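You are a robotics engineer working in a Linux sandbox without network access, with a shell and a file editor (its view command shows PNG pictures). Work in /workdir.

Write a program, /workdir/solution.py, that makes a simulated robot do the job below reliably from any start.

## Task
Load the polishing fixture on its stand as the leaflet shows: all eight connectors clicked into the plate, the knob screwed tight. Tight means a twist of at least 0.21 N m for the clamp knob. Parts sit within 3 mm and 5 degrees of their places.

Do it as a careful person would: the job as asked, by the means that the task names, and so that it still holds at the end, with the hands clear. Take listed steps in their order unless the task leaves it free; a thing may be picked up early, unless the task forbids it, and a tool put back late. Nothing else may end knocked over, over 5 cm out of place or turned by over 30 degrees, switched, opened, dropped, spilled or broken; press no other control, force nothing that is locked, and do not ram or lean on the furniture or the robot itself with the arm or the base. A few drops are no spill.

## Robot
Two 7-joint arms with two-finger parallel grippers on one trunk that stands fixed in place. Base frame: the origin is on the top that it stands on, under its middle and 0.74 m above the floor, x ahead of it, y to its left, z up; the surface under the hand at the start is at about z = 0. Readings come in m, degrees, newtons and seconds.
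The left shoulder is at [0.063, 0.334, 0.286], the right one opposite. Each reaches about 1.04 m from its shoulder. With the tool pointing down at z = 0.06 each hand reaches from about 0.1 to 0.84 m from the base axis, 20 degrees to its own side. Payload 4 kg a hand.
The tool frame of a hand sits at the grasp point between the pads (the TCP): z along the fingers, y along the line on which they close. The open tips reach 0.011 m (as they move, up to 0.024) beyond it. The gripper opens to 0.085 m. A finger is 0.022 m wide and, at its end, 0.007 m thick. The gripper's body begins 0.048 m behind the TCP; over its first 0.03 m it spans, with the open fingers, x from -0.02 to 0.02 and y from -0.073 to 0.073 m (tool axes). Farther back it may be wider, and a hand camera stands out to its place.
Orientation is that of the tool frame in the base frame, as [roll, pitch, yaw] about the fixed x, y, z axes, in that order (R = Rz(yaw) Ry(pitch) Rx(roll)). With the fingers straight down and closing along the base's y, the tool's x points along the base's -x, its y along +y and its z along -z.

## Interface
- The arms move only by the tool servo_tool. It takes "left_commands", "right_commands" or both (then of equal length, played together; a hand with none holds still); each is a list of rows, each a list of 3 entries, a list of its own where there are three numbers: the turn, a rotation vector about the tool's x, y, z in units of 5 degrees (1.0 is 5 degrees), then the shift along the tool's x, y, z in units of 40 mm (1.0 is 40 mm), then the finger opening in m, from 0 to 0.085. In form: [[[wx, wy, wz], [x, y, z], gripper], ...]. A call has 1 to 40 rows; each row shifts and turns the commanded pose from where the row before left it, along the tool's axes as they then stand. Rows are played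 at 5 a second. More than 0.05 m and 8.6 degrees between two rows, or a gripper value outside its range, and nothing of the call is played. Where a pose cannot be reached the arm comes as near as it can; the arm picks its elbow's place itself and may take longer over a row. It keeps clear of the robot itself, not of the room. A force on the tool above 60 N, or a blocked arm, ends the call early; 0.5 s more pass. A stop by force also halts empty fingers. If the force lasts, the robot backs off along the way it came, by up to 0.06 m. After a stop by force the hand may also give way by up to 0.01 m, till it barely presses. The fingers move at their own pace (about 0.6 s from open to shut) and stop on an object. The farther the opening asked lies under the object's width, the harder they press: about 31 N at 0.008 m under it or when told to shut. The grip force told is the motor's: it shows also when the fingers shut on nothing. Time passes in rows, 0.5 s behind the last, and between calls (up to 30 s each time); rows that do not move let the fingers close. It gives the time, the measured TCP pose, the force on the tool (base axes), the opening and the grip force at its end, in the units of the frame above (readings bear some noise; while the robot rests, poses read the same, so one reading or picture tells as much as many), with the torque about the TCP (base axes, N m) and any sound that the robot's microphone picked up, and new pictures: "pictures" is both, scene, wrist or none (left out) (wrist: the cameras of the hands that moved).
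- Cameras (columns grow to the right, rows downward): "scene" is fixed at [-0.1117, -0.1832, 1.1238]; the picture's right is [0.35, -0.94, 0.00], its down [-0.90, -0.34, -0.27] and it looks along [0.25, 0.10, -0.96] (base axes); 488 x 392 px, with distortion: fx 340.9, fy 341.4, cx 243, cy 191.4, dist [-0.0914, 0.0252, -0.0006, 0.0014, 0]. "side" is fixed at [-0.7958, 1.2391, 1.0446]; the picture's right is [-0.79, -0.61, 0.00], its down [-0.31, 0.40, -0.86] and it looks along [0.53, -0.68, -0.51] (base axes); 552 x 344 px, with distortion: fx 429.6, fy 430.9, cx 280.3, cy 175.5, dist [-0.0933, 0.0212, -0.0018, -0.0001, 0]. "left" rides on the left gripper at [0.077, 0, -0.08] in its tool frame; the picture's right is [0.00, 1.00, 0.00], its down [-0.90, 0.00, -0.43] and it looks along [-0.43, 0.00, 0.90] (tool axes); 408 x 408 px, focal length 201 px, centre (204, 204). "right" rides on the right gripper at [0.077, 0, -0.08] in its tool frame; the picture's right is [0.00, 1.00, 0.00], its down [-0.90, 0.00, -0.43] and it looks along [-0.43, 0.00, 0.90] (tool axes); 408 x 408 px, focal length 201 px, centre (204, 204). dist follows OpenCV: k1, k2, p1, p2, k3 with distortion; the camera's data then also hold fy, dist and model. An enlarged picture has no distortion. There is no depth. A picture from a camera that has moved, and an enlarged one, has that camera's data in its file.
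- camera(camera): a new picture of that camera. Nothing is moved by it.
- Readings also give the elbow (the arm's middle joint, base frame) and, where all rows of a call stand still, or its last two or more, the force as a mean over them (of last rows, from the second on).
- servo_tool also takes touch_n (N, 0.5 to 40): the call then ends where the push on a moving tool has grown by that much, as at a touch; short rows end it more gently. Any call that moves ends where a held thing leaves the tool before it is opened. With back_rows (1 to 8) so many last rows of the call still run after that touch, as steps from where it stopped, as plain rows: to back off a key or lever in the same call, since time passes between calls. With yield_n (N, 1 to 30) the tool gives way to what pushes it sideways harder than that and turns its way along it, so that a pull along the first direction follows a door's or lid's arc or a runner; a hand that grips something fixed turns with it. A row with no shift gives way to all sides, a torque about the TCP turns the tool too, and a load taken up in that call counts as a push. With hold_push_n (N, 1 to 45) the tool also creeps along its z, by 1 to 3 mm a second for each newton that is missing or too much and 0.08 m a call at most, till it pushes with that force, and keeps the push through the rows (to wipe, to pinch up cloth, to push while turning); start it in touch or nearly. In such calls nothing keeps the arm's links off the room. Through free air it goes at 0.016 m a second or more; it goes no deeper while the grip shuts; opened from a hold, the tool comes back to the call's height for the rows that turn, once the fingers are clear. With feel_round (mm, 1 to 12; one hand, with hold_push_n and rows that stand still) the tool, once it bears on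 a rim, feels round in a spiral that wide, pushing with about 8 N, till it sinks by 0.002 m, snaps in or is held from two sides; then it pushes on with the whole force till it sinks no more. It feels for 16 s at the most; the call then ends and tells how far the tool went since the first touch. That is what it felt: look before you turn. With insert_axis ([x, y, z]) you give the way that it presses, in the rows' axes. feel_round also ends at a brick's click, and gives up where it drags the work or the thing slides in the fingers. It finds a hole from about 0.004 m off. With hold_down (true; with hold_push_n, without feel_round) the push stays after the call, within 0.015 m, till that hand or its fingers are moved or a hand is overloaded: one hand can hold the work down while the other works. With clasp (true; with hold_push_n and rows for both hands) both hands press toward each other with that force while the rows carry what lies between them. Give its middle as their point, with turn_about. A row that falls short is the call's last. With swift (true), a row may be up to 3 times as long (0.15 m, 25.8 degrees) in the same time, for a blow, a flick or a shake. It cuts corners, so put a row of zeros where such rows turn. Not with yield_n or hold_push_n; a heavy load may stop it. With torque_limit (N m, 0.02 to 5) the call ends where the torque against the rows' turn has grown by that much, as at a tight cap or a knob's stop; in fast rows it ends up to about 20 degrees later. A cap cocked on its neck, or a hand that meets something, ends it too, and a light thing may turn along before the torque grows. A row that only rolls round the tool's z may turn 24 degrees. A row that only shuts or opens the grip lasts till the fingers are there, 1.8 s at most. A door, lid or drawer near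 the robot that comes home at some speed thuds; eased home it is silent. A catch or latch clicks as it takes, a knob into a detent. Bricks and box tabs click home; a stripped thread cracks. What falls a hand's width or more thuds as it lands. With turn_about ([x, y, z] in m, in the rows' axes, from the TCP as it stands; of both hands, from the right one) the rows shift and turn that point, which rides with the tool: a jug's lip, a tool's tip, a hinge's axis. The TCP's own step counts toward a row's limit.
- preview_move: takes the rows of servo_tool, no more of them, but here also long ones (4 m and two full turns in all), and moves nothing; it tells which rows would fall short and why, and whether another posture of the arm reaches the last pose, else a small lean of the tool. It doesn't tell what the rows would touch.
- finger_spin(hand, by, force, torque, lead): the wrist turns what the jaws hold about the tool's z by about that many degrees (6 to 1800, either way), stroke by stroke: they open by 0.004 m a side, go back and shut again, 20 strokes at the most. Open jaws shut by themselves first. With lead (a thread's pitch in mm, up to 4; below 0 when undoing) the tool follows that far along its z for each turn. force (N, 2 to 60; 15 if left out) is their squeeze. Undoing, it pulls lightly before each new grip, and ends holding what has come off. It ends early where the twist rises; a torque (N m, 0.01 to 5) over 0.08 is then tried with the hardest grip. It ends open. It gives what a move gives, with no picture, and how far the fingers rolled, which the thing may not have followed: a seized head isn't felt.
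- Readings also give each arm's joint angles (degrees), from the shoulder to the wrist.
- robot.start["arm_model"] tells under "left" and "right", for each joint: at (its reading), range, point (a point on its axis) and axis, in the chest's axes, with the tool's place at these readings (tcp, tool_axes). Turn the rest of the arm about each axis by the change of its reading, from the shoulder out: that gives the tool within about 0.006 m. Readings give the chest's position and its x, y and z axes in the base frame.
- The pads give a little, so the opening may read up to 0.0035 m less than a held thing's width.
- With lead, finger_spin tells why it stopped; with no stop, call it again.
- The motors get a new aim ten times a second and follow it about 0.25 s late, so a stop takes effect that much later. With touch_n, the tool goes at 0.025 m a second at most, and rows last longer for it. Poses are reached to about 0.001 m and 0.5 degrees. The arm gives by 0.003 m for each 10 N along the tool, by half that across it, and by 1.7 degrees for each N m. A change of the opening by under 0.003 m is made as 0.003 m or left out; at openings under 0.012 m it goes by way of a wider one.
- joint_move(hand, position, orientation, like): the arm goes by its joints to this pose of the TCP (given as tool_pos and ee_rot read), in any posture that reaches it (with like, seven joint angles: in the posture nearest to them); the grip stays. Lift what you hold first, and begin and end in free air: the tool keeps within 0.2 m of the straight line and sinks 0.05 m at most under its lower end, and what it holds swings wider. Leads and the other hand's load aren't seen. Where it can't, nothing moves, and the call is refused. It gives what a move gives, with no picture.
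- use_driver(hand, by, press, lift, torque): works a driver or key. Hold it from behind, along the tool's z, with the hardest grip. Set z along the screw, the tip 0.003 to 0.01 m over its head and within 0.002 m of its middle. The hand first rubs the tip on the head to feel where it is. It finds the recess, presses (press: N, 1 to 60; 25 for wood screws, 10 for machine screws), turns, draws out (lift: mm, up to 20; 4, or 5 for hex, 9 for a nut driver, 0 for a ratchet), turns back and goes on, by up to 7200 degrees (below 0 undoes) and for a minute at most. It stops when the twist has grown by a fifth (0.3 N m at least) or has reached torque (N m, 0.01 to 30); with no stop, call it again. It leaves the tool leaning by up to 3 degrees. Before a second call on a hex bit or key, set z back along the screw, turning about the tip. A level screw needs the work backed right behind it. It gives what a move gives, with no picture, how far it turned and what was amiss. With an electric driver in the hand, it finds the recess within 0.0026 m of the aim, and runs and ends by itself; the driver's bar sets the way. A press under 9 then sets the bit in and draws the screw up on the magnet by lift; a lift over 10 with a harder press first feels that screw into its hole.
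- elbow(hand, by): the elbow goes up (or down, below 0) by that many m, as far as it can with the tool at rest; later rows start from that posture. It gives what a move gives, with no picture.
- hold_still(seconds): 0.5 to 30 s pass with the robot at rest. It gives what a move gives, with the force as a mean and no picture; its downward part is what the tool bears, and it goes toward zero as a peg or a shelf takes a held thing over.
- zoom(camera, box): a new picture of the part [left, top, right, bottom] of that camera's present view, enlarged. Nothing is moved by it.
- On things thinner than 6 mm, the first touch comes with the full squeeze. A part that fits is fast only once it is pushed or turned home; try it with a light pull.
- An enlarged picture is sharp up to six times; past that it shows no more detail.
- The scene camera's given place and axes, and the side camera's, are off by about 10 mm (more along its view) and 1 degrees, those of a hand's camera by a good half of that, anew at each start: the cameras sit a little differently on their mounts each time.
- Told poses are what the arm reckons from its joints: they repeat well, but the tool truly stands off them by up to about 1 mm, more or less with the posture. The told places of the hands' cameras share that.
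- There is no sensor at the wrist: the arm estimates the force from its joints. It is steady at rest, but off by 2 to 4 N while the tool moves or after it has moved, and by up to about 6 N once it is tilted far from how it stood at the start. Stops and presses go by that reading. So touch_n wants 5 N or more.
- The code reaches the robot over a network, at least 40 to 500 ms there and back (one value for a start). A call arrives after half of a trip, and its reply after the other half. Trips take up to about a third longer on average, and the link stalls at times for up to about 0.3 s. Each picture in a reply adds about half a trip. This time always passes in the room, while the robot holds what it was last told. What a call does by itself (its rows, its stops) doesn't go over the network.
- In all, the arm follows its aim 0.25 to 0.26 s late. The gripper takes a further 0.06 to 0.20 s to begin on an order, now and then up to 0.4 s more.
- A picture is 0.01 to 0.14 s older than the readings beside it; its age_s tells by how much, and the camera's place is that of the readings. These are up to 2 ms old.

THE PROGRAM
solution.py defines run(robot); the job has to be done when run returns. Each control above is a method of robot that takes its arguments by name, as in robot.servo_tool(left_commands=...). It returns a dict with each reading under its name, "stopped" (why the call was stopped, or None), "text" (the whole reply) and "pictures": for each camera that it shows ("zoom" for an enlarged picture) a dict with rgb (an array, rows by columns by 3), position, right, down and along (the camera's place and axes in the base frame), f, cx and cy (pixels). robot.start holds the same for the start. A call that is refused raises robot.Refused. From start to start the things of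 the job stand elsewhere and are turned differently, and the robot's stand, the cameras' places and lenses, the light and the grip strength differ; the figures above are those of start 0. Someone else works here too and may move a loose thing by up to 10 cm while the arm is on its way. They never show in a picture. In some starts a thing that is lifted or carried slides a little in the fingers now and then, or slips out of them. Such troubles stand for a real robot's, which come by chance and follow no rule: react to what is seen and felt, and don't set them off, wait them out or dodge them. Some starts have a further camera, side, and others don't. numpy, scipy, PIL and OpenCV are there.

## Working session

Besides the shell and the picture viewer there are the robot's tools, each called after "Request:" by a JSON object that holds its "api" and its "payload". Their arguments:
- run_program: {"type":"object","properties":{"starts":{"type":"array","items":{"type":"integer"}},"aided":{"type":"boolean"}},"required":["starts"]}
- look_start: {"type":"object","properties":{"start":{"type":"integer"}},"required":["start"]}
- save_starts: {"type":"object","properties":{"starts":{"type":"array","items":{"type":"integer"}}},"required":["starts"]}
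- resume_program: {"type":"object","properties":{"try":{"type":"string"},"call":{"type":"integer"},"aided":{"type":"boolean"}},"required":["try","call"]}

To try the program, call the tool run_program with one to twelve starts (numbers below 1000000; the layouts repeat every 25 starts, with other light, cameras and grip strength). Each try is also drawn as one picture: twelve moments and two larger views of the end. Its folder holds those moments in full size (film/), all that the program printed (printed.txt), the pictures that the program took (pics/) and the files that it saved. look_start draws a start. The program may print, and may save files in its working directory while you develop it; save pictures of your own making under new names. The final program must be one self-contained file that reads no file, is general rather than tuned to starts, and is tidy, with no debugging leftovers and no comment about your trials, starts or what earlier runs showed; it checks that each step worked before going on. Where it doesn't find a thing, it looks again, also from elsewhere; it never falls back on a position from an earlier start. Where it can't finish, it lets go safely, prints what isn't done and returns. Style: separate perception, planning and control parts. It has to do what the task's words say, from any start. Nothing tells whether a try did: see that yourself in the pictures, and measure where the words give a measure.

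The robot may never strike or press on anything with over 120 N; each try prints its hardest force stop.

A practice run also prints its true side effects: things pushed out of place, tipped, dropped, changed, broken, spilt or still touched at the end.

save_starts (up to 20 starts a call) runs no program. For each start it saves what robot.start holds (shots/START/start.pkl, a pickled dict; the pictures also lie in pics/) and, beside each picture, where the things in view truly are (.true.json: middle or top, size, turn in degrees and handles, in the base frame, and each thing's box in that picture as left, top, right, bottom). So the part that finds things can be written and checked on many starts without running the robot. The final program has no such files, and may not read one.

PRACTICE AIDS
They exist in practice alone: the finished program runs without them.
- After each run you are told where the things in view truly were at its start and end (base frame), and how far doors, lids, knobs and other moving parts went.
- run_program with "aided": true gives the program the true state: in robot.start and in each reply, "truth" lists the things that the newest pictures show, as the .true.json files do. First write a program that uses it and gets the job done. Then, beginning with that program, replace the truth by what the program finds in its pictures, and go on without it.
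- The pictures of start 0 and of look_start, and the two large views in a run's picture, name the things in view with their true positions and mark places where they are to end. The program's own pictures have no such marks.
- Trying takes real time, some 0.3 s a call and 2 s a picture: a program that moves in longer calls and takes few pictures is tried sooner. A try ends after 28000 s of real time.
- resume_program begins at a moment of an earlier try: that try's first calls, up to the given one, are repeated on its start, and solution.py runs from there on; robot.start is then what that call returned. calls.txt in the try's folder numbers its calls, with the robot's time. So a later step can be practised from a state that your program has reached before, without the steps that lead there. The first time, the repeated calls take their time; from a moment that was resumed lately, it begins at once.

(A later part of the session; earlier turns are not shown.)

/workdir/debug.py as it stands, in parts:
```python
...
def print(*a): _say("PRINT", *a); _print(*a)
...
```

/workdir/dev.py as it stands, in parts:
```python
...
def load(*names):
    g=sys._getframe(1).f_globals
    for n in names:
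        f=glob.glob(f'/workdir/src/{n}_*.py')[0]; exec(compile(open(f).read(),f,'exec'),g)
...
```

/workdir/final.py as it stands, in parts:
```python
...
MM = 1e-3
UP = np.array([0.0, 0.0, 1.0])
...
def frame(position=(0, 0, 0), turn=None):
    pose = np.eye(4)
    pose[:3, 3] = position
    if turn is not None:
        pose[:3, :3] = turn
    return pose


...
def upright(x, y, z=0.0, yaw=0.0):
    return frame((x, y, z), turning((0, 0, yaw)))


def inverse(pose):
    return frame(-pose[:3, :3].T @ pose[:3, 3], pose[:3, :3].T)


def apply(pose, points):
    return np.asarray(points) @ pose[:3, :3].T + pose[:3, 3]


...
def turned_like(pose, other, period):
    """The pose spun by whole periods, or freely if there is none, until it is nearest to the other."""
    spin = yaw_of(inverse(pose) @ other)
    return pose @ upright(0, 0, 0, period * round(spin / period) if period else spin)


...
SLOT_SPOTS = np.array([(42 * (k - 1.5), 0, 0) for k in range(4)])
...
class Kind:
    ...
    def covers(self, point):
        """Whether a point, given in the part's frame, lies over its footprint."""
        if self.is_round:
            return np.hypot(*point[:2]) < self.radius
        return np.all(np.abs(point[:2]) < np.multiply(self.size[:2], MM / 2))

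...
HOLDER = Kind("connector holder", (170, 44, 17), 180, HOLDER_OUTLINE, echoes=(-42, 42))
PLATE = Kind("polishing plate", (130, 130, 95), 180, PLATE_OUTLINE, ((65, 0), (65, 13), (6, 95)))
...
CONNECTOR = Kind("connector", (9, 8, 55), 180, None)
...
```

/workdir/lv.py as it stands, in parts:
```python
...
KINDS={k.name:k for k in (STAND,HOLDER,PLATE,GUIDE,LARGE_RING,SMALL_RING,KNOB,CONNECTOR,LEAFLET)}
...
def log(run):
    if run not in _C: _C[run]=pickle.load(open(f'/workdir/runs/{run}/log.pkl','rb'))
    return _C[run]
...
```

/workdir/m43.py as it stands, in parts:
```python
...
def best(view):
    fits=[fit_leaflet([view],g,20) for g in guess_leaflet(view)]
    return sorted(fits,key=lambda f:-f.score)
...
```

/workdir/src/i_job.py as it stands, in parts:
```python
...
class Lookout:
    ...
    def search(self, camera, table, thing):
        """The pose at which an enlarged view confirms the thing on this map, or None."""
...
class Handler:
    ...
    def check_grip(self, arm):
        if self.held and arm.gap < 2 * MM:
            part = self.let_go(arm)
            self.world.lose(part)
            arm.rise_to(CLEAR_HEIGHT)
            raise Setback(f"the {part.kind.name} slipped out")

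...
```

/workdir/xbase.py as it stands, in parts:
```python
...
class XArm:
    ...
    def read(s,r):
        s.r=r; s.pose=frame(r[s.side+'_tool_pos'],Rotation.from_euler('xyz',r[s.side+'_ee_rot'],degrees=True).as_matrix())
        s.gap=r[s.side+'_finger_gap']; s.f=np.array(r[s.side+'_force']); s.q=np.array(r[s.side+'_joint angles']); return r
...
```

```bash
cd /workdir && cat lv.py; cat src/e_world.py; sed -n 1,209p src/b_view.py | grep -n "def \|^class \|^[A-Z_]* =" 
```

```text
# view logged pictures: python3 lv.py run n n n ... [-c cols] [-s scale] [-n (no overlay)]
from dev import *
G=globals(); load('a','b','c','d','d2','e','f','g')
CAMERA_MOUNT = frame((0.077, 0.0, -0.0796), np.array([[0, -0.90254, -0.43061], [1, 0, 0], [0, -0.43061, 0.90254]]))
KINDS={k.name:k for k in (STAND,HOLDER,PLATE,GUIDE,LARGE_RING,SMALL_RING,KNOB,CONNECTOR,LEAFLET)}
_C={}
def log(run):
    if run not in _C: _C[run]=pickle.load(open(f'/workdir/runs/{run}/log.pkl','rb'))
    return _C[run]
def view_of(e):
    pic=dict(e['pic'],rgb=cv2.imdecode(np.frombuffer(e['jpg'],np.uint8),1)[...,::-1])
    if 'pose' in e: return View(pic,e['pose'],e['tool'],e['gap'])
    if e['mount'] is None: return View(pic,e['drift']@told_pose(pic))
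    T=told_pose(pic)@inverse(CAMERA_MOUNT); return View(pic,T@e['mount'],T,e['gap'])
def picture(e,overlay=True,scale=1.0,gamma=1.0):
    v=view_of(e); im=cv2.resize((255*(np.clip(v.image[...,::-1],0,255)/255)**gamma).astype(np.uint8),None,fx=scale,fy=scale,interpolation=cv2.INTER_CUBIC)
    if overlay:
        for tag,name,pin,pout,s in e['fits']:
            k=KINDS[name]; o=KNOB_CAP_OUTLINE if k is KNOB and tag=='held' else k.outline or connector_outline(v,pout)
            im=draw(G,v,o,pout,scale=scale,im=im)
    cv2.putText(im,str(e['n']),(4,16),0,.55,(0,255,255),2)
    return im
if __name__=='__main__':
    a=sys.argv[1:]; opt=lambda k,d:(float(a.pop(a.index(k)+1)),a.remove(k))[0] if k in a else d
    c=int(opt('-c',3)); s=opt('-s',1.0); gm=opt('-g',1.0); ov='-n' not in a; a=[x for x in a if x!='-n']
    L=log(a[0]); mont([picture(L[int(n)-1],ov,s,gm) for n in a[1:]],'v/a.png',c,1)


@dataclass(eq=False)
class Thing:
    """A part and its place, in the base frame or in that of what carries it: another part or a hand.

    A part that has never been seen has no place.
    """
    kind: Kind
    place: np.ndarray
    carrier: object = None

    @property
    def pose(self):
        return self.place if self.carrier is None else self.carrier.pose @ self.place

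    def put(self, pose, carrier=None):
        self.place, self.carrier = pose if carrier is None else inverse(carrier.pose) @ pose, carrier


@dataclass
class World:
    """What is known of the bench: the things whose places are known, and those that are still to be found."""
    things: list = field(default_factory=list)
    lost: list = field(default_factory=list)
    mat: np.ndarray = None
    partition: np.ndarray = None

    def all(self, kind):
        return [thing for thing in self.things if thing.kind is kind]

    def one(self, kind):
        return next(iter(self.all(kind)), None)

    def on(self, carrier):
        return [thing for thing in self.things if thing.carrier is carrier]

    def missing(self):
        """The kind of something that is still to be found, or None."""
        return self.lost[0].kind if self.lost else LEAFLET if self.partition is None else None

    def lose(self, thing):
        self.things.remove(thing)
        self.lost.append(thing)

    def find(self, thing, pose, carrier=None):
        thing.put(pose, carrier)
        self.lost.remove(thing)
        self.things.append(thing)
7:SIGHT_LINE = frame((0.077, 0.0, -0.08), turning((0, -25.5, 0)))
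10:def told_pose(picture):
15:class View:
18:    def __init__(self, picture, pose, tool=None, gap=None):
31:    def eye(self):
34:    def hide(self, points):
39:    def project(self, points):
51:    def shows(self, pixels, border=2):
56:    def brightness(self):
59:    def is_blue(self):
63:    def pixels_per_mm(self, point):
67:def sample(image, pixels):
71:class Outline:
79:    def __init__(self, *pieces):
86:def edge_rows(points, tangents, normals, contrast, facing):
91:def line_edge(start, end, normal, count, contrast=0, facing=0):
97:def circle_edge(centre, radius, count, contrast=0, facing=0):
103:def polygon_edge(centre, sides, count, contrast=0, facing=0):
113:def rectangle_edge(centre, length, width, count, contrast=0, facing=0):
119:def block_edge(centre, length, width, height, count, contrast):
125:def slope_kernel(offsets):
130:PROFILE_STEP = 0.5
131:SLOPE_KERNEL = slope_kernel(np.arange(-5, 6) * PROFILE_STEP)
132:FAINTEST_EDGE = 2.0
135:def find_edges(view, outline, pose, window):
169:class Fit:
176:def fit_outline(views, outline, pose, spread, windows, axes=None, tolerance=0.8):
186:    def moved(by):
189:    def misses(by):
```

```bash
cd /workdir && cat src/d_search.py | sed -n 1,170p; python3 lv.py 033_start6 42 43 57 58 72 73 -c 3 -s 1
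```

```text
def mat_share(view):
    """For each pixel, how much it looks like the bench mat: the greenest wide surface in the picture."""
    image = cv2.GaussianBlur(view.image, None, 0.7)
    light = image.sum(axis=2) + 1
    tint = image / light[..., None]
    green = (tint @ (-0.6, 1, -0.4)) * (view.free > 0) * (light > 150)
    seeds = green >= np.percentile(green, 90)
    off = np.linalg.norm(tint - np.median(tint[seeds], axis=0), axis=2)
    return np.clip((0.04 - off) / 0.015, 0, 1).astype(np.float32) * (light > 0.42 * np.median(light[seeds]))


class TableMap:
    """A view laid flat on the table: 1 where something lies, -1 on the bare mat, 0 where it isn't shown."""

    def __init__(self, view, centre, reach, cell=2.5 * MM, height=8 * MM):
        steps = np.arange(-reach, reach, cell)
        self.cell, self.slack = cell, (1.5 + 1.2 / view.pixels_per_mm(np.append(centre[:2], 0))) * MM
        self.points = np.stack(np.broadcast_arrays(centre[0] + steps, centre[1] + steps[:, None], height), axis=-1)
        pixels = view.project(self.points)
        self.filled = ((1 - 2 * sample(mat_share(view), pixels)) * view.shows(pixels)).astype(np.float32)

    def stencil(self, length, width, is_round, yaw, band=12 * MM):
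        half = int((np.hypot(length, width) / 2 + self.slack + band) / self.cell) + 1
        y, x = np.mgrid[-half:half + 1, -half:half + 1] * self.cell
        along, across, _ = np.moveaxis(np.stack([x, y, 0 * x], axis=-1) @ turning((0, 0, yaw)), -1, 0)
        if is_round:
            out = np.hypot(x, y) - length / 2
        else:
            out = np.maximum(np.abs(along) - length / 2, np.abs(across) - width / 2)
        inside = np.clip(-out / self.slack, 0, 1) * (out > -band)
        around = np.clip(out / self.slack - 0.3, 0, 1) * (out < self.slack + band)
        return ((inside / inside.sum() - around / around.sum()) / 2).astype(np.float32)

    def guesses(self, kind, count=3, least=0.6):
        """The poses at which the kind's footprint stands out best against the mat."""
        yaws = [0] if kind.is_round else np.arange(0, 180, 6)
        length, width = np.array(kind.size[:2]) * MM
        match = np.array([cv2.filter2D(self.filled, -1, self.stencil(length, width, kind.is_round, yaw),
                                       borderType=cv2.BORDER_CONSTANT) for yaw in yaws])
        best, poses = match.max(axis=0), []
        while len(poses) < count and best.max() > least:
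            row, column = np.unravel_index(best.argmax(), best.shape)
            poses.append(upright(*self.points[row, column, :2], 0, yaws[match[:, row, column].argmax()]))
            best[np.linalg.norm(self.points - self.points[row, column], axis=-1) < max(0.7 * width, 0.04)] = 0
        return poses


def best_yaws(view, kind, pose):
    """The turns of a plate or a guide at which its circle of eight sockets or holes matches the view."""
    shifts = list(itertools.product((-2 * MM, 0, 2 * MM), repeat=2))
    poses = np.array([pose @ upright(x, y, 0, yaw) for yaw in np.arange(0, 45, 3) for x, y in shifts])
    reach = max(1.5, 2 * view.pixels_per_mm(pose[:3, 3]))
    best = poses[edge_support(view, view.brightness(), kind.outline, poses, reach).argmax()]
    return [best @ upright(0, 0, 0, yaw) for yaw in np.arange(0, kind.period, 45)]


def fit_on_table(view, kind, pose, any_yaw=False):
    """Fit a part that stands upright within a few millimetres of the pose."""
    scale = view.pixels_per_mm(pose[:3, 3])
    starts = [pose @ upright(shift * MM, 0) for shift in (0, *kind.echoes)]
    if any_yaw and kind.is_round and kind.period:
        starts = best_yaws(view, kind, pose)
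    windows = np.maximum(np.array([5, 3, 1.5, 0.8, 0.5]) * scale, 2)
    spread = (4, 4, 0.7 * (kind.radius > 0.02), 0, 0, 4 if kind.period else 0)
    outline, tolerance = kind.outline or connector_outline(view, pose), max(0.6, kind.rough * scale)
    fits = [fit_outline([view], outline, start, spread, windows, tolerance=tolerance) for start in starts]
    return max(fits, key=lambda fit: fit.score * fit.seen)


LEANING = [(lean, direction) for lean in (8, 16, 24) for direction in range(0, 360, 45)]
LEDGES = (0, 8, 16, 30, 42)


def askew_guesses(view, kind, near, reach, count=6):
    """Poses near this one at which the rim of a round part shows best.

    It may lean on something, or lie level on a low ledge or at the height of that pose.
    """
    radius, height = kind.profile[1]
    rim, step = Outline(circle_edge((0, 0, height), radius, 28)), (1.5 + radius / 20) * MM
    rests = [frame(kind.radius * np.sin(np.radians(lean)) * UP, turning(lean * heading(direction)))
             for lean, direction in LEANING]
    rests += [frame(ledge * UP) for ledge in (*np.multiply(LEDGES, MM), near[2, 3])]
    spots = np.array(list(itertools.product(np.arange(-reach, reach, step), repeat=2))) + near[:2, 3]
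    channels, found = (view.brightness(), 0.4 * mat_share(view)), []
    blur = max(1.5, step / MM * view.pixels_per_mm(near[:3, 3]))
    for rest in rests:
        poses = np.tile(rest, (len(spots), 1, 1))
        poses[:, :2, 3] = spots
        support = sum(edge_support(view, channel, rim, poses, blur) for channel in channels)
        found += [(support[k], poses[k]) for k in np.argsort(-support)[:2]]
    return [pose for _, pose in sorted(found, key=lambda pair: -pair[0])[:count]]


def fit_askew(view, kind, near, reach):
    """Fit a round part that has come to rest on something, within reach of a pose."""
    scale = view.pixels_per_mm(near[:3, 3])
    windows, tolerance = np.maximum(np.array([5, 4, 3, 1.5, 0.8, 0.5]) * scale, 2), max(0.6, kind.rough * scale)
    rim = Outline(kind.outline.rows[np.hypot(*kind.outline.points[:, :2].T) > 0.95 * kind.radius])
    starts = [near]
    for guess in askew_guesses(view, kind, near, reach):
        guess = fit_outline([view], rim, guess, (4, 4, 4, 3, 3, 0), windows[:3]).pose
        starts += best_yaws(view, kind, guess) if kind.period else [guess]
    spread = (4, 4, 5, 5, 5, 4 if kind.period else 0)
    fits = [fit_outline([view], kind.outline, start, spread, windows, tolerance=tolerance) for start in starts]
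    return max(fits, key=lambda fit: fit.score * fit.seen * (fit.pose[2, 3] > -3 * MM))


def guess_leaflet(view):
    """The pose at which the board's foot and sides stand out best against the mat, facing the robot's side."""
    rows = LEAFLET.outline.rows
    sparse = Outline(rows[(rows[:, 2] < 150)][::2])
    sparse.contrast[:] = 1
    mat = mat_share(view) * 0.4
    spots = np.array(list(itertools.product(np.arange(0.1, 0.9, 0.02), np.arange(-0.6, 0.6, 0.02), [0])))
    found = []
    for yaw in np.arange(-170, -10, 4):
        poses = np.tile(upright(0, 0, 0, yaw), (len(spots), 1, 1))
        poses[:, :3, 3] = spots
        support = edge_support(view, mat, sparse, poses, 16 * view.pixels_per_mm(np.array([0.4, 0, 0])))
        found.append((support.max(), poses[support.argmax()]))
    return [pose for _, pose in sorted(found, key=lambda pair: -pair[0])[:4]]


def fit_leaflet(views, pose, off):
    scale = min(view.pixels_per_mm(pose[:3, 3]) for view in views)
    windows = np.maximum(off * scale * np.array([1, 0.6, 0.35, 0.2, 0.1, 0.05]), 2)
    return fit_outline(views, LEAFLET.outline, pose, (off, off, off / 3, 0, 0, off / 8), windows, tolerance=1.2)


def mat_corners(view):
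    """The corners of the part of the mat that the view shows, counter-clockwise."""
    table = TableMap(view, (0.3, 0), 1.1, 5 * MM, 0.0)
    bare = cv2.morphologyEx((table.filled < -0.8).astype(np.uint8), cv2.MORPH_OPEN, np.ones((4, 4)))
    count, labels, stats, _ = cv2.connectedComponentsWithStats(bare)
    wide = [k for k in range(1, count) if stats[k, cv2.CC_STAT_AREA] * table.cell ** 2 > 0.006]
    hull = cv2.convexHull(table.points[np.isin(labels, wide)][:, :2].astype(np.float32))
    return cv2.approxPolyDP(hull, 0.012, True)[:, 0].astype(float)


def bench_frame(stand, leaflet):
    """The stand's frame, which is square with the bench, turned so that y points to the leaflet's side."""
    return stand @ upright(0, 0, 0, 0 if stand[:3, 1] @ leaflet[:3, 1] > 0 else 180)


def find_partition(corners, bench, leaflet):
    """The frame of the partition, which stands behind both the mat and the leaflet; y points through it."""
    feet = apply(leaflet, [(-0.21, 0.1, 0), (0.21, 0.1, 0)])[:, :2]
    return bench @ upright(0, np.max((np.vstack([corners, feet]) - bench[:2, 3]) @ bench[:2, 1]))


def placed_outline(kind, pose):
    rows = kind.outline.rows.copy()
    rows[:, 0:3] = apply(pose, kind.outline.points) / MM
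    rows[:, 3:6], rows[:, 6:9] = kind.outline.tangents @ pose[:3, :3].T, kind.outline.normals @ pose[:3, :3].T
    return rows


def find_drift(view, landmarks):
    """The move from a fixed camera's told place to the one from which it sees the (kind, pose) landmarks."""
    eye = frame(view.eye)
    outline = Outline(*[placed_outline(kind, inverse(eye) @ pose) for kind, pose in landmarks])
    coarse = Outline(outline.rows[::3])
    steps = np.arange(-12, 13) * 4 * MM
    poses = np.array([shifted(eye, (x, y, 0)) for x in steps for y in steps])
    start = poses[edge_support(view, view.brightness(), coarse, poses, 2).argmax()]
    fit = fit_outline([view], outline, start, (10, 10, 15, 0.6, 0.6, 0.8), (5, 4, 3, 2, 2))
    return eye @ inverse(fit.pose), fit.score
```

View /workdir/v/a.png

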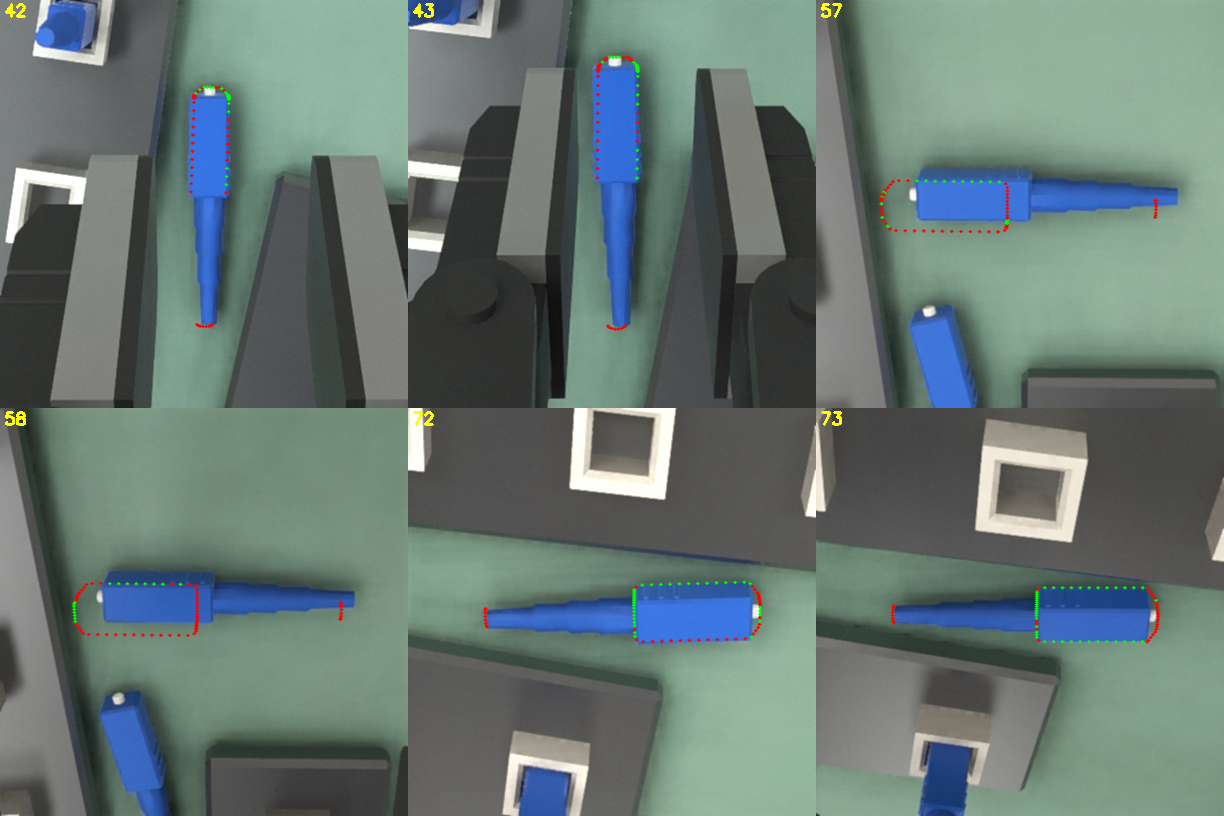

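```bash
cd /workdir && python3 lv.py 033_start13 93 96 99 102 109 118 -c 3 -s 0.8 -n; ls runs | sed 's/_start.*//' | sort | uniq -c | tail -20 | tr '\n' ' '; grep -l TRUTH runs/*/debug.txt | tr '\n' ' '
```

```text
      1 014       1 015       6 016       1 017       1 018       1 019       1 020       1 021       1 022       1 023      12 024       4 025       6 026       5 027       1 028      12 029       6 030      12 031      12 032       6 033 runs/027_start25/debug.txt runs/027_start26/debug.txt runs/027_start36/debug.txt runs/030_start0/debug.txt runs/030_start1/debug.txt runs/030_start10/debug.txt runs/030_start14/debug.txt runs/030_start4/debug.txt runs/030_start5/debug.txt runs/033_start13/debug.txt runs/033_start15/debug.txt runs/033_start2/debug.txt runs/033_start3/debug.txt runs/033_start6/debug.txt runs/033_start9/debug.txt 
```

View /workdir/v/a.png

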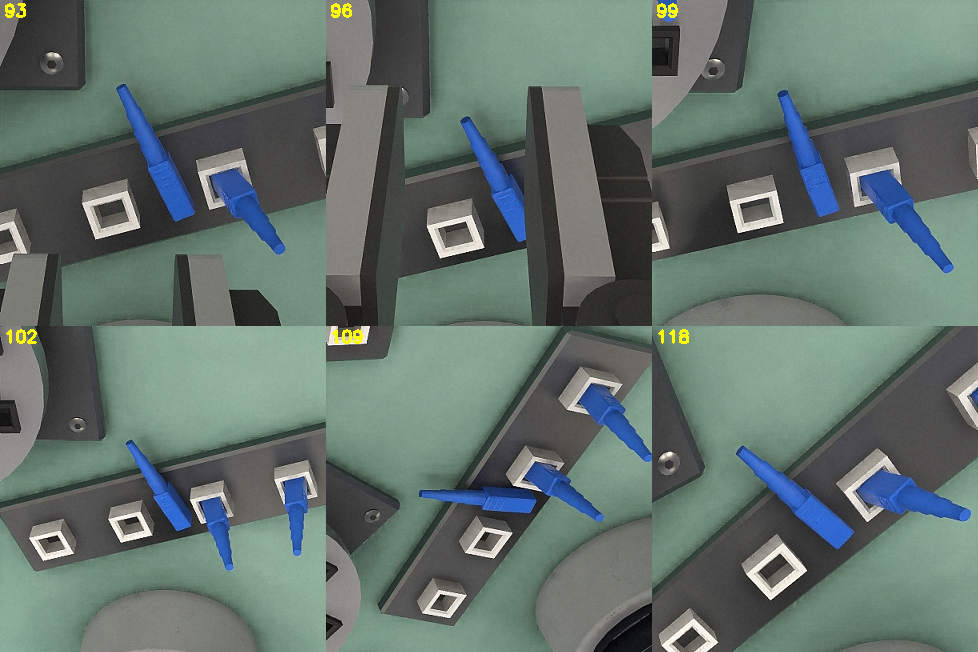

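```bash
cd /workdir && cp -r src old/src_033 && cat ed.py dev.py | head -70; sed -n 1,70p src/b_view.py
```

```text
def sub(path, old, new, count=1):
    path='/workdir/'+path; s=open(path).read(); assert old in s, (path, old[:70]); open(path,'w').write(s.replace(old,new,count))
def between(path, start, end, new):
    path='/workdir/'+path; s=open(path).read(); i=s.index(start); j=s.index(end,i) if end else len(s); open(path,'w').write(s[:i]+new+s[j:])
import pickle,glob,time,sys,os
import numpy as np,cv2
from tools import mont
np.set_printoptions(precision=2,suppress=True,linewidth=170)
def load(*names):
    g=sys._getframe(1).f_globals
    for n in names:
        f=glob.glob(f'/workdir/src/{n}_*.py')[0]; exec(compile(open(f).read(),f,'exec'),g)
def draw(g,view,outline,pose,w=2,scale=1.0,im=None):
    im=cv2.resize(np.clip(view.image[...,::-1],0,255).astype(np.uint8),None,fx=scale,fy=scale,interpolation=cv2.INTER_CUBIC) if im is None else im
    i,n,f,ok=g['find_edges'](view,outline,pose,w); p=view.project(g['apply'](pose,outline.points[i]))
    good=ok&(np.abs(np.sum((p-f)*n,1))<.8)
    for a,o in zip(p,good): cv2.circle(im,tuple(np.round(((a+.5)*scale-.5)*16).astype(int)),16,(0,255,0) if o else (0,0,255),-1,cv2.LINE_AA,4)
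    return im
def fitdims(g,views,make,pose,p,free,windows=(6,4,3,2,2)):
    from scipy.optimize import least_squares
    p=dict(p); d=np.zeros(3+3*len(views))
    def at(d,k): return g['frame'](pose[:3,3]+np.array([d[0],d[1],0])*1e-3+d[3+3*k:6+3*k]*1e-3,g['turning']((0,0,d[2]))@pose[:3,:3])
    for w in windows:
        E=[g['find_edges'](v,make(p),at(d,k),w) for k,v in enumerate(views)]
        def res(x):
            o=make(dict(p,**dict(zip(free,x)))); dd=x[len(free):]
            return np.concatenate([np.sum((v.project(g['apply'](at(dd,k),o.points[i]))-f)*n,1)[ok] for k,(v,(i,n,f,ok)) in enumerate(zip(views,E))]+[dd[3:]/.15])
        r=least_squares(res,np.concatenate([[p[k] for k in free],d]),loss='cauchy',f_scale=max(.3,w/6),max_nfev=8)
        p.update(zip(free,r.x)); d=r.x[len(free):]
    print({k:round(float(p[k]),2) for k in free},d[:3],'med',round(np.median(np.abs(r.fun)),2))
    return p,[at(d,k) for k in range(len(views))]


# ======================================================================================================
# Perception
# ======================================================================================================

SIGHT_LINE = frame((0.077, 0.0, -0.08), turning((0, -25.5, 0)))


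def told_pose(picture):
    axes = np.stack([picture["right"], picture["down"], picture["along"]], axis=1)
    return frame(picture["position"], Rotation.from_matrix(axes).as_matrix())


class View:
    """A picture and the pose of its camera; a hand's picture also knows the tool's pose and the fingers' gap."""

    def __init__(self, picture, pose, tool=None, gap=None):
        self.image = picture["rgb"].astype(np.float32)
        self.pose, self.tool, self.gap = pose, tool, gap
        self.focal = np.array([picture["f"], picture.get("fy", picture["f"])])
        self.centre = np.array([picture["cx"], picture["cy"]]) - 0.5
        self.distortion = picture.get("dist")
        self.size = np.array(self.image.shape[1::-1])
        self.free = np.ones(self.image.shape[:2], np.uint8)
        if gap is not None:
            for low, high in finger_boxes(gap):
                self.hide(apply(self.tool, box_corners(low - MM, high + MM)))

    @property
    def eye(self):
        return self.pose[:3, 3]

    def hide(self, points):
        """Leave out what lies behind a convex body."""
        pixels = np.clip(self.project(points), -1e4, 1e4)
        cv2.fillConvexPoly(self.free, cv2.convexHull(np.round(pixels).astype(np.int32)), 0)

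    def project(self, points):
        local = (points - self.eye) @ self.pose[:3, :3]
        flat = local[..., :2] / np.maximum(local[..., 2:], 1e-4)
        if self.distortion is not None:
            k1, k2, p1, p2, k3 = self.distortion
            x, y = np.moveaxis(np.clip(flat, -2, 2), -1, 0)
            r2 = x * x + y * y
            scale = 1 + r2 * (k1 + r2 * (k2 + r2 * k3))
            flat = np.stack([x * scale + 2 * p1 * x * y + p2 * (r2 + 2 * x * x),
                             y * scale + 2 * p2 * x * y + p1 * (r2 + 2 * y * y)], axis=-1)
        return flat * self.focal + self.centre

    def shows(self, pixels, border=2):
        inside = np.clip(pixels, border, self.size - 1 - border)
        column, row = np.moveaxis(inside.astype(int), -1, 0)
        return np.all(inside == pixels, axis=-1) & (self.free[row, column] > 0)

    def brightness(self):
        return np.log(self.image.mean(axis=2) + 15)

    def is_blue(self):
        image = cv2.GaussianBlur(self.image, None, 0.8)
        return (image @ np.float32([-0.5, -0.5, 1]) > 0.11 * (image.sum(axis=2) + 30)).astype(np.float32)

    def pixels_per_mm(self, point):
        return self.focal[0] * MM / max((point - self.eye) @ self.pose[:3, 2], 0.01)


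def sample(image, pixels):
    return cv2.remap(image, pixels.astype(np.float32), None, cv2.INTER_LINEAR, borderMode=cv2.BORDER_REPLICATE)
```

```bash
cd /workdir && cat > s1.py <<'EOF'
# dataset of connector searches
from lv import *
import re
def nums(s): return np.array([float(x) for x in re.findall(r'-?\d+\.?\d*(?:e-?\d+)?',s)])
eps=[]
for f in sorted(glob.glob('runs/03[03]_*/debug.txt')+glob.glob('runs/027*/debug.txt')):
    run=f.split('/')[1]; lines=open(f).read().split('\n')
    if not any('silh#' in l for l in lines): continue
    L=pickle.load(open(f'runs/{run}/log.pkl','rb')); truth=[]; old=[]; ep=None; cur=None
    for l in lines:
        if ' WORLD ' in l:
            W=eval(l.split('WORLD ')[1].split(' LOST')[0]); things=[[KINDS[n],upright(*p,0.008*(n=='connector'),y)] for n,p,y in W]
            if not any(k is CONNECTOR for k,_ in things):
                things+=[[CONNECTOR,P@frame((s+8*UP)*MM)] for k,P in things if k is HOLDER for s in SLOT_SPOTS]
        m=re.search(r'fit#\d+ connector holder \[(.*?)\] d\[.*?\] y(\S+) s([\d.]+)',l)
        if m and float(m[3])>.5:
            p=nums(m[1])*MM; h=min((t for t in things if t[0] is HOLDER),key=lambda t:np.linalg.norm(t[1][:3,3]-p)); new=turned_like(upright(*p[:2],0,float(m[2])),h[1],180)
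            for t in things:
                if t[0] is CONNECTOR and HOLDER.covers(apply(inverse(h[1]),t[1][:3,3])): t[1]=new@inverse(h[1])@t[1]
            h[1]=new
        m=re.search(r'(PICK|PLACE) (connector|polishing plate) (left|right) .*c\d+ \[(.*?)\]',l)
        if m:
            ep=None; p=nums(m[4])*MM; K=KINDS[m[2]]
            if m[1]=='PICK':
                c=[t for t in things if t[0] is K and np.linalg.norm(t[1][:3,3]-p)<.012]; cur=c[0] if c else None
            else:
                if cur is not None: things=[t for t in things if t is not cur]
                cur=[K,frame(p)]
                if K is PLATE or p[2]>.02 or p[2]<.002: things.append(cur)
        if 'slipped out' in l and cur is not None: things=[t for t in things if t is not cur]
        if ' DROP ' in l: drop=nums(l.split('DROP')[1])*MM
        if ' TRUTH ' in l:
            old=truth
            try: truth=eval(l.split('TRUTH ')[1])
            except Exception: truth=[]
        m=re.search(r'silh#(\d+),(\d+) mid\[(.*?)\] lean(\d+) dir(\S+) s(\S+)/(\S+)',l)
        if m:
            if ep is None:
                ep=dict(run=run,things=[(k.name,P.copy()) for k,P in things],truth=truth,old=old,views={},fits=[],drop=drop); eps.append(ep)
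            for n in (int(m[2]),int(m[1])): ep['views'][n]=L[n-1]; ep['views'][-n]=L[n-2]
            ep['fits'].append((int(m[1]),int(m[2]),nums(m[3]),float(m[4]),float(m[5]),float(m[6]),float(m[7])))
pickle.dump(eps,open('eps.pkl','wb'))
for e in eps:
    new=[t for t in e['truth'] if not any(np.linalg.norm(np.subtract(t[0],o[0]))<.004 for o in e['old'])]
    b=e['fits'][-1][0]; best=max((x for x in e['fits'] if x[0]==b),key=lambda x:x[5])
    print(e['run'],len(e['views'])//2,new[:2],best[2:])
EOF
python3 s1.py
```

```text
Traceback (most recent call last):
  File "/workdir/s1.py", line 17, in <module>
    p=nums(m[1])*MM; h=min((t for t in things if t[0] is HOLDER),key=lambda t:np.linalg.norm(t[1][:3,3]-p)); new=turned_like(upright(*p[:2],0,float(m[2])),h[1],180)
                                       ^^^^^^
NameError: name 'things' is not defined. Did you mean: 'Thing'?
```

```bash
cd /workdir && sed -i 's/truth=\[\]; old=\[\]; ep=None; cur=None/truth=[]; old=[]; ep=None; cur=None; things=None; drop=None/; s/if m and float(m\[3\])>.5:/if m and things and float(m[3])>.5:/' s1.py && python3 s1.py
```

```text
030_start0 3 [] (array([ 319.84, -121.93,   34.58]), 0.0, -106.0, 0.94, 1.0)
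030_start0 4 [([0.191, -0.087, 0.005], 173.0, 90)] (array([191.9 , -86.89,   5.29]), 90.0, 174.0, 0.7, 0.88)
030_start0 3 [([0.184, -0.094, 0.008], 21.0, 81)] (array([184.05, -92.59,   9.51]), 81.0, -69.0, 0.7, 0.71)
030_start1 6 [([0.328, 0.031, 0.004], -20.0, 90)] (array([327.27,  31.32,   4.59]), 90.0, 69.0, 0.69, 0.88)
030_start1 2 [([0.36, -0.073, 0.004], 2.0, 90)] (array([360.33, -73.4 ,   4.6 ]), 90.0, 92.0, 0.97, 1.0)
030_start1 2 [([0.226, -0.327, 0.009], 145.0, 81)] (array([ 226.01, -326.68,    9.34]), 81.0, 145.0, 0.99, 1.0)
030_start1 2 [([0.135, -0.184, 0.004], -8.0, 90)] (array([ 134.76, -183.68,    4.89]), 90.0, -99.0, 0.99, 1.0)
030_start1 4 [([0.177, -0.009, 0.005], 71.0, 90)] (array([178.05, -10.89,   5.25]), 90.0, 70.0, 0.71, 1.0)
030_start10 2 [([0.334, -0.212, 0.007], -126.0, 84)] (array([ 333.49, -212.61,    8.18]), 82.0, -35.0, 0.73, 0.73)
030_start10 2 [([0.334, -0.212, 0.007], -126.0, 84)] (array([243.23,  38.63,   5.67]), 89.0, 52.0, 0.97, 1.0)
030_start10 2 [([0.341, -0.208, 0.004], 121.0, 90)] (array([ 341.32, -207.57,    7.11]), 87.0, 31.0, 0.94, 1.0)
030_start10 2 [([0.341, -0.208, 0.004], 121.0, 90)] (array([ 191.11, -660.85,    5.28]), 91.0, -61.0, 0.99, 1.0)
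030_start10 3 [([0.191, -0.128, 0.004], -7.0, 90)] (array([ 187.98, -143.21,   27.11]), 166.0, 96.0, 0.69, 1.0)
030_start10 3 [([0.191, -0.128, 0.004], -7.0, 90)] (array([ 189.22, -134.35,   22.57]), 141.0, 87.0, 0.7, 1.0)
030_start10 2 [([0.128, -0.299, 0.004], 170.0, 90)] (array([ 127.71, -300.05,    5.17]), 89.0, 79.0, 0.69, 0.71)
030_start10 2 [([0.293, -0.299, 0.004], -52.0, 90)] (array([ 293.08, -298.74,    4.93]), 89.0, -142.0, 0.98, 1.0)
030_start10 2 [([0.293, -0.299, 0.004], -52.0, 90)] (array([ 293.51, -298.42,    4.76]), 90.0, -142.0, 0.96, 1.0)
030_start10 2 [([0.293, -0.299, 0.004], -52.0, 90)] (array([ 293.74, -298.1 ,    4.86]), 90.0, -142.0, 0.99, 1.0)
030_start10 2 [([0.293, -0.299, 0.004], -52.0, 90)] (array([ 294.  , -296.88,    7.14]), 92.0, -141.0, 0.74, 0.75)
030_start10 4 [([0.328, -0.248, 0.005], -101.0, 90)] (array([ 327.45, -248.  ,    5.52]), 90.0, 80.0, 0.72, 0.73)
030_start14 4 [([0.328, -0.303, 0.004], -71.0, 90)] (array([ 327.18, -303.75,    4.92]), 89.0, -161.0, 0.76, 0.77)
030_start14 2 [([0.328, -0.303, 0.004], -71.0, 90)] (array([ 329.15, -301.78,    7.91]), 91.0, -161.0, 0.96, 1.0)
030_start14 2 [([0.328, -0.303, 0.004], -71.0, 90)] (array([ 325.85, -305.18,    5.57]), 88.0, -162.0, 0.79, 1.0)
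030_start14 2 [([0.328, -0.303, 0.004], -71.0, 90)] (array([ 328.6 , -303.11,    7.28]), 89.0, -161.0, 0.75, 0.77)
030_start14 3 [([0.328, -0.303, 0.004], -71.0, 90)] (array([ 327.02, -302.83,    5.21]), 88.0, -161.0, 0.98, 1.0)
030_start14 2 [([0.328, -0.303, 0.004], -71.0, 90)] (array([ 683.39, -462.49,    5.74]), 89.0, -169.0, 0.95, 1.0)
030_start14 2 [([0.351, -0.227, 0.005], -27.0, 90)] (array([ 350.38, -226.75,    6.89]), 90.0, 153.0, 0.96, 1.0)
030_start14 2 [([0.297, -0.334, 0.008], -73.0, 82)] (array([ 297.41, -333.63,   10.79]), 81.0, 107.0, 0.99, 1.0)
030_start14 7 [([0.297, -0.334, 0.008], -73.0, 82)] (array([ 531.97, -167.89,   10.81]), 109.0, 135.0, 0.7, 0.75)
030_start14 2 [] (array([ 309.2 , -396.23,   36.63]), 0.0, 29.0, 0.96, 0.98)
030_start14 2 [([0.313, -0.327, 0.004], 154.0, 90)] (array([ 313.41, -326.99,    6.3 ]), 90.0, 64.0, 0.97, 1.0)
030_start14 10 [([0.296, -0.401, 0.036], -66.0, 13), ([0.336, -0.366, 0.004], -44.0, 90)] (array([ 118.49, -636.59,   27.5 ]), 0.0, 0.0, 0.0, 0.0)
030_start4 2 [([0.197, 0.022, 0.045], -83.0, 90)] (array([197.89,  22.36,  45.17]), 90.0, -173.0, 0.8, 1.0)
030_start4 2 [([0.302, -0.011, 0.005], 133.0, 90)] (array([301.84, -11.09,   5.93]), 88.0, 134.0, 0.92, 1.0)
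030_start4 3 [] (array([ 244.45, -183.03,   39.81]), 0.0, -162.0, 0.75, 0.79)
030_start4 2 [([0.176, 0.034, 0.049], 122.0, 101)] (array([170.64,  32.72,  47.55]), 101.0, 99.0, 0.75, 0.98)
030_start4 2 [([0.174, 0.288, 0.028], -45.0, 0), ([0.159, -0.013, 0.012], 65.0, 90)] (array([158.97, -13.03,  10.87]), 92.0, -25.0, 0.93, 1.0)
030_start4 2 [([0.185, 0.008, 0.061], -91.0, 4), ([0.207, -0.28, 0.228], -4.0, 32)] (array([ 209.75, -268.25,    7.03]), 93.0, 109.0, 0.99, 1.0)
030_start5 2 [([0.32, -0.317, 0.004], -94.0, 90)] (array([ 320.21, -315.92,    7.29]), 87.0, -3.0, 0.72, 0.73)
030_start5 5 [([0.273, -0.207, 0.046], -98.0, 90)] (array([ 272.14, -206.45,   46.49]), 89.0, -103.0, 0.72, 1.0)
030_start5 10 [([0.336, -0.297, 0.007], -91.0, 85), ([0.321, -0.321, 0.004], -97.0, 93)] (array([ 334.64, -296.89,    7.86]), 83.0, -92.0, 0.54, 0.54)
033_start13 2 [([0.3, -0.036, 0.004], -98.0, 90)] (array([300.82, -36.49,   4.5 ]), 90.0, -8.0, 0.98, 1.0)
033_start13 8 [([0.129, -0.004, 0.013], -165.0, 90), ([0.121, -0.034, 0.036], -73.0, 12)] (array([130.45,  -3.43,  14.31]), 90.0, 25.0, 0.47, 0.85)
033_start13 8 [([0.147, -0.097, 0.013], -74.0, 72)] (array([147.47, -96.09,  12.94]), 72.0, 107.0, 0.75, 1.0)
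033_start13 8 [([0.08, -0.015, 0.004], 1.0, 90), ([0.514, -0.269, 0.028], -89.0, 0)] (array([ 80.49, -13.99,   4.5 ]), 90.0, 91.0, 0.55, 0.77)
033_start15 2 [] (array([ 318.37, -255.  ,   34.38]), 1.0, -81.0, 0.86, 1.0)
033_start15 2 [([0.137, -0.155, 0.004], 170.0, 90)] (array([ 136.66, -155.66,    4.5 ]), 90.0, -100.0, 0.72, 0.77)
033_start15 2 [([0.137, -0.155, 0.004], 170.0, 90)] (array([  73.04, -117.93,    4.5 ]), 90.0, -36.0, 0.98, 1.0)
033_start15 2 [([0.137, -0.155, 0.004], 170.0, 90)] (array([128.56, 190.78,   4.5 ]), 90.0, 92.0, 0.72, 0.75)
033_start15 2 [([0.125, -0.193, 0.004], -158.0, 90)] (array([ 124.98, -192.8 ,    4.5 ]), 90.0, 112.0, 0.95, 1.0)
033_start15 2 [([0.125, -0.193, 0.004], -158.0, 90)] (array([132.78, -76.61,   4.5 ]), 90.0, 91.0, 0.95, 1.0)
033_start15 3 [([0.227, -0.186, 0.009], 87.0, 104)] (array([ 228.63, -184.38,   12.92]), 110.0, 11.0, 0.79, 1.0)
033_start15 2 [([0.227, -0.186, 0.009], 87.0, 104)] (array([ 325.44, -387.86,    4.5 ]), 90.0, -50.0, 0.7, 0.73)
033_start15 2 [([0.229, -0.244, 0.005], -74.0, 90)] (array([ 229.11, -244.55,    4.5 ]), 90.0, 107.0, 0.97, 1.0)
033_start15 2 [([0.229, -0.244, 0.005], -74.0, 90)] (array([ 22.21, 178.49,   4.5 ]), 90.0, 81.0, 0.99, 1.0)
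033_start2 3 [([0.352, -0.41, 0.028], -20.0, 0)] (array([ 351.23, -409.33,   27.5 ]), 0.0, 0.0, 0.82, 1.0)
033_start2 2 [([0.352, -0.41, 0.028], -20.0, 0)] (array([ 306.72, -376.97,    8.56]), 102.0, 90.0, 0.58, 0.73)
033_start2 2 [([0.217, -0.503, 0.004], -33.0, 90)] (array([ 216.36, -504.15,    4.5 ]), 90.0, -123.0, 0.94, 1.0)
033_start3 2 [([0.32, -0.093, 0.028], -83.0, 0)] (array([320.27, -93.3 ,  27.5 ]), 0.0, 0.0, 0.98, 1.0)
033_start3 2 [([0.28, -0.217, 0.008], -80.0, 100)] (array([ 279.79, -215.23,    4.5 ]), 90.0, -165.0, 0.75, 0.88)
033_start3 3 [([0.396, -0.472, 0.028], 0.0, 0), ([0.313, -0.341, 0.004], 120.0, 90)] (array([ 314.95, -341.19,    4.5 ]), 90.0, -150.0, 1.0, 1.0)
033_start3 2 [([0.156, 0.077, 0.004], -170.0, 90)] (array([155.63,  76.28,   4.5 ]), 90.0, 100.0, 0.94, 1.0)
033_start3 2 [([0.237, -0.123, 0.004], 110.0, 90)] (array([ 237.55, -122.66,    4.5 ]), 90.0, 20.0, 0.75, 0.77)
033_start6 2 [([0.201, -0.179, 0.004], -165.0, 90)] (array([ 200.61, -180.21,    4.5 ]), 90.0, 105.0, 0.97, 1.0)
033_start6 3 [([0.184, -0.232, 0.004], 91.0, 90)] (array([ 187.16, -231.05,    9.35]), 91.0, -179.0, 0.69, 0.85)
033_start6 5 [([0.184, -0.232, 0.004], 91.0, 90)] (array([ 192.68, -168.83,    4.5 ]), 90.0, 108.0, 0.83, 1.0)
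033_start6 3 [([0.219, -0.291, 0.005], 96.0, 90)] (array([ 219.33, -291.18,    4.5 ]), 90.0, -84.0, 0.99, 1.0)
033_start6 2 [([0.119, -0.213, 0.004], -169.0, 90)] (array([ 119.79, -213.12,    4.5 ]), 90.0, -79.0, 0.7, 0.73)
033_start9 2 [([0.366, -0.079, 0.005], 24.0, 90)] (array([366.33, -80.29,   4.5 ]), 90.0, 24.0, 0.97, 0.98)
033_start9 2 [([0.302, 0.248, 0.028], -90.0, 0)] (array([ 327.47, -139.88,   32.22]), 0.0, -163.0, 0.76, 1.0)
033_start9 2 [] (array([ 203.63, -214.63,   33.77]), 1.0, -111.0, 0.62, 0.77)
```

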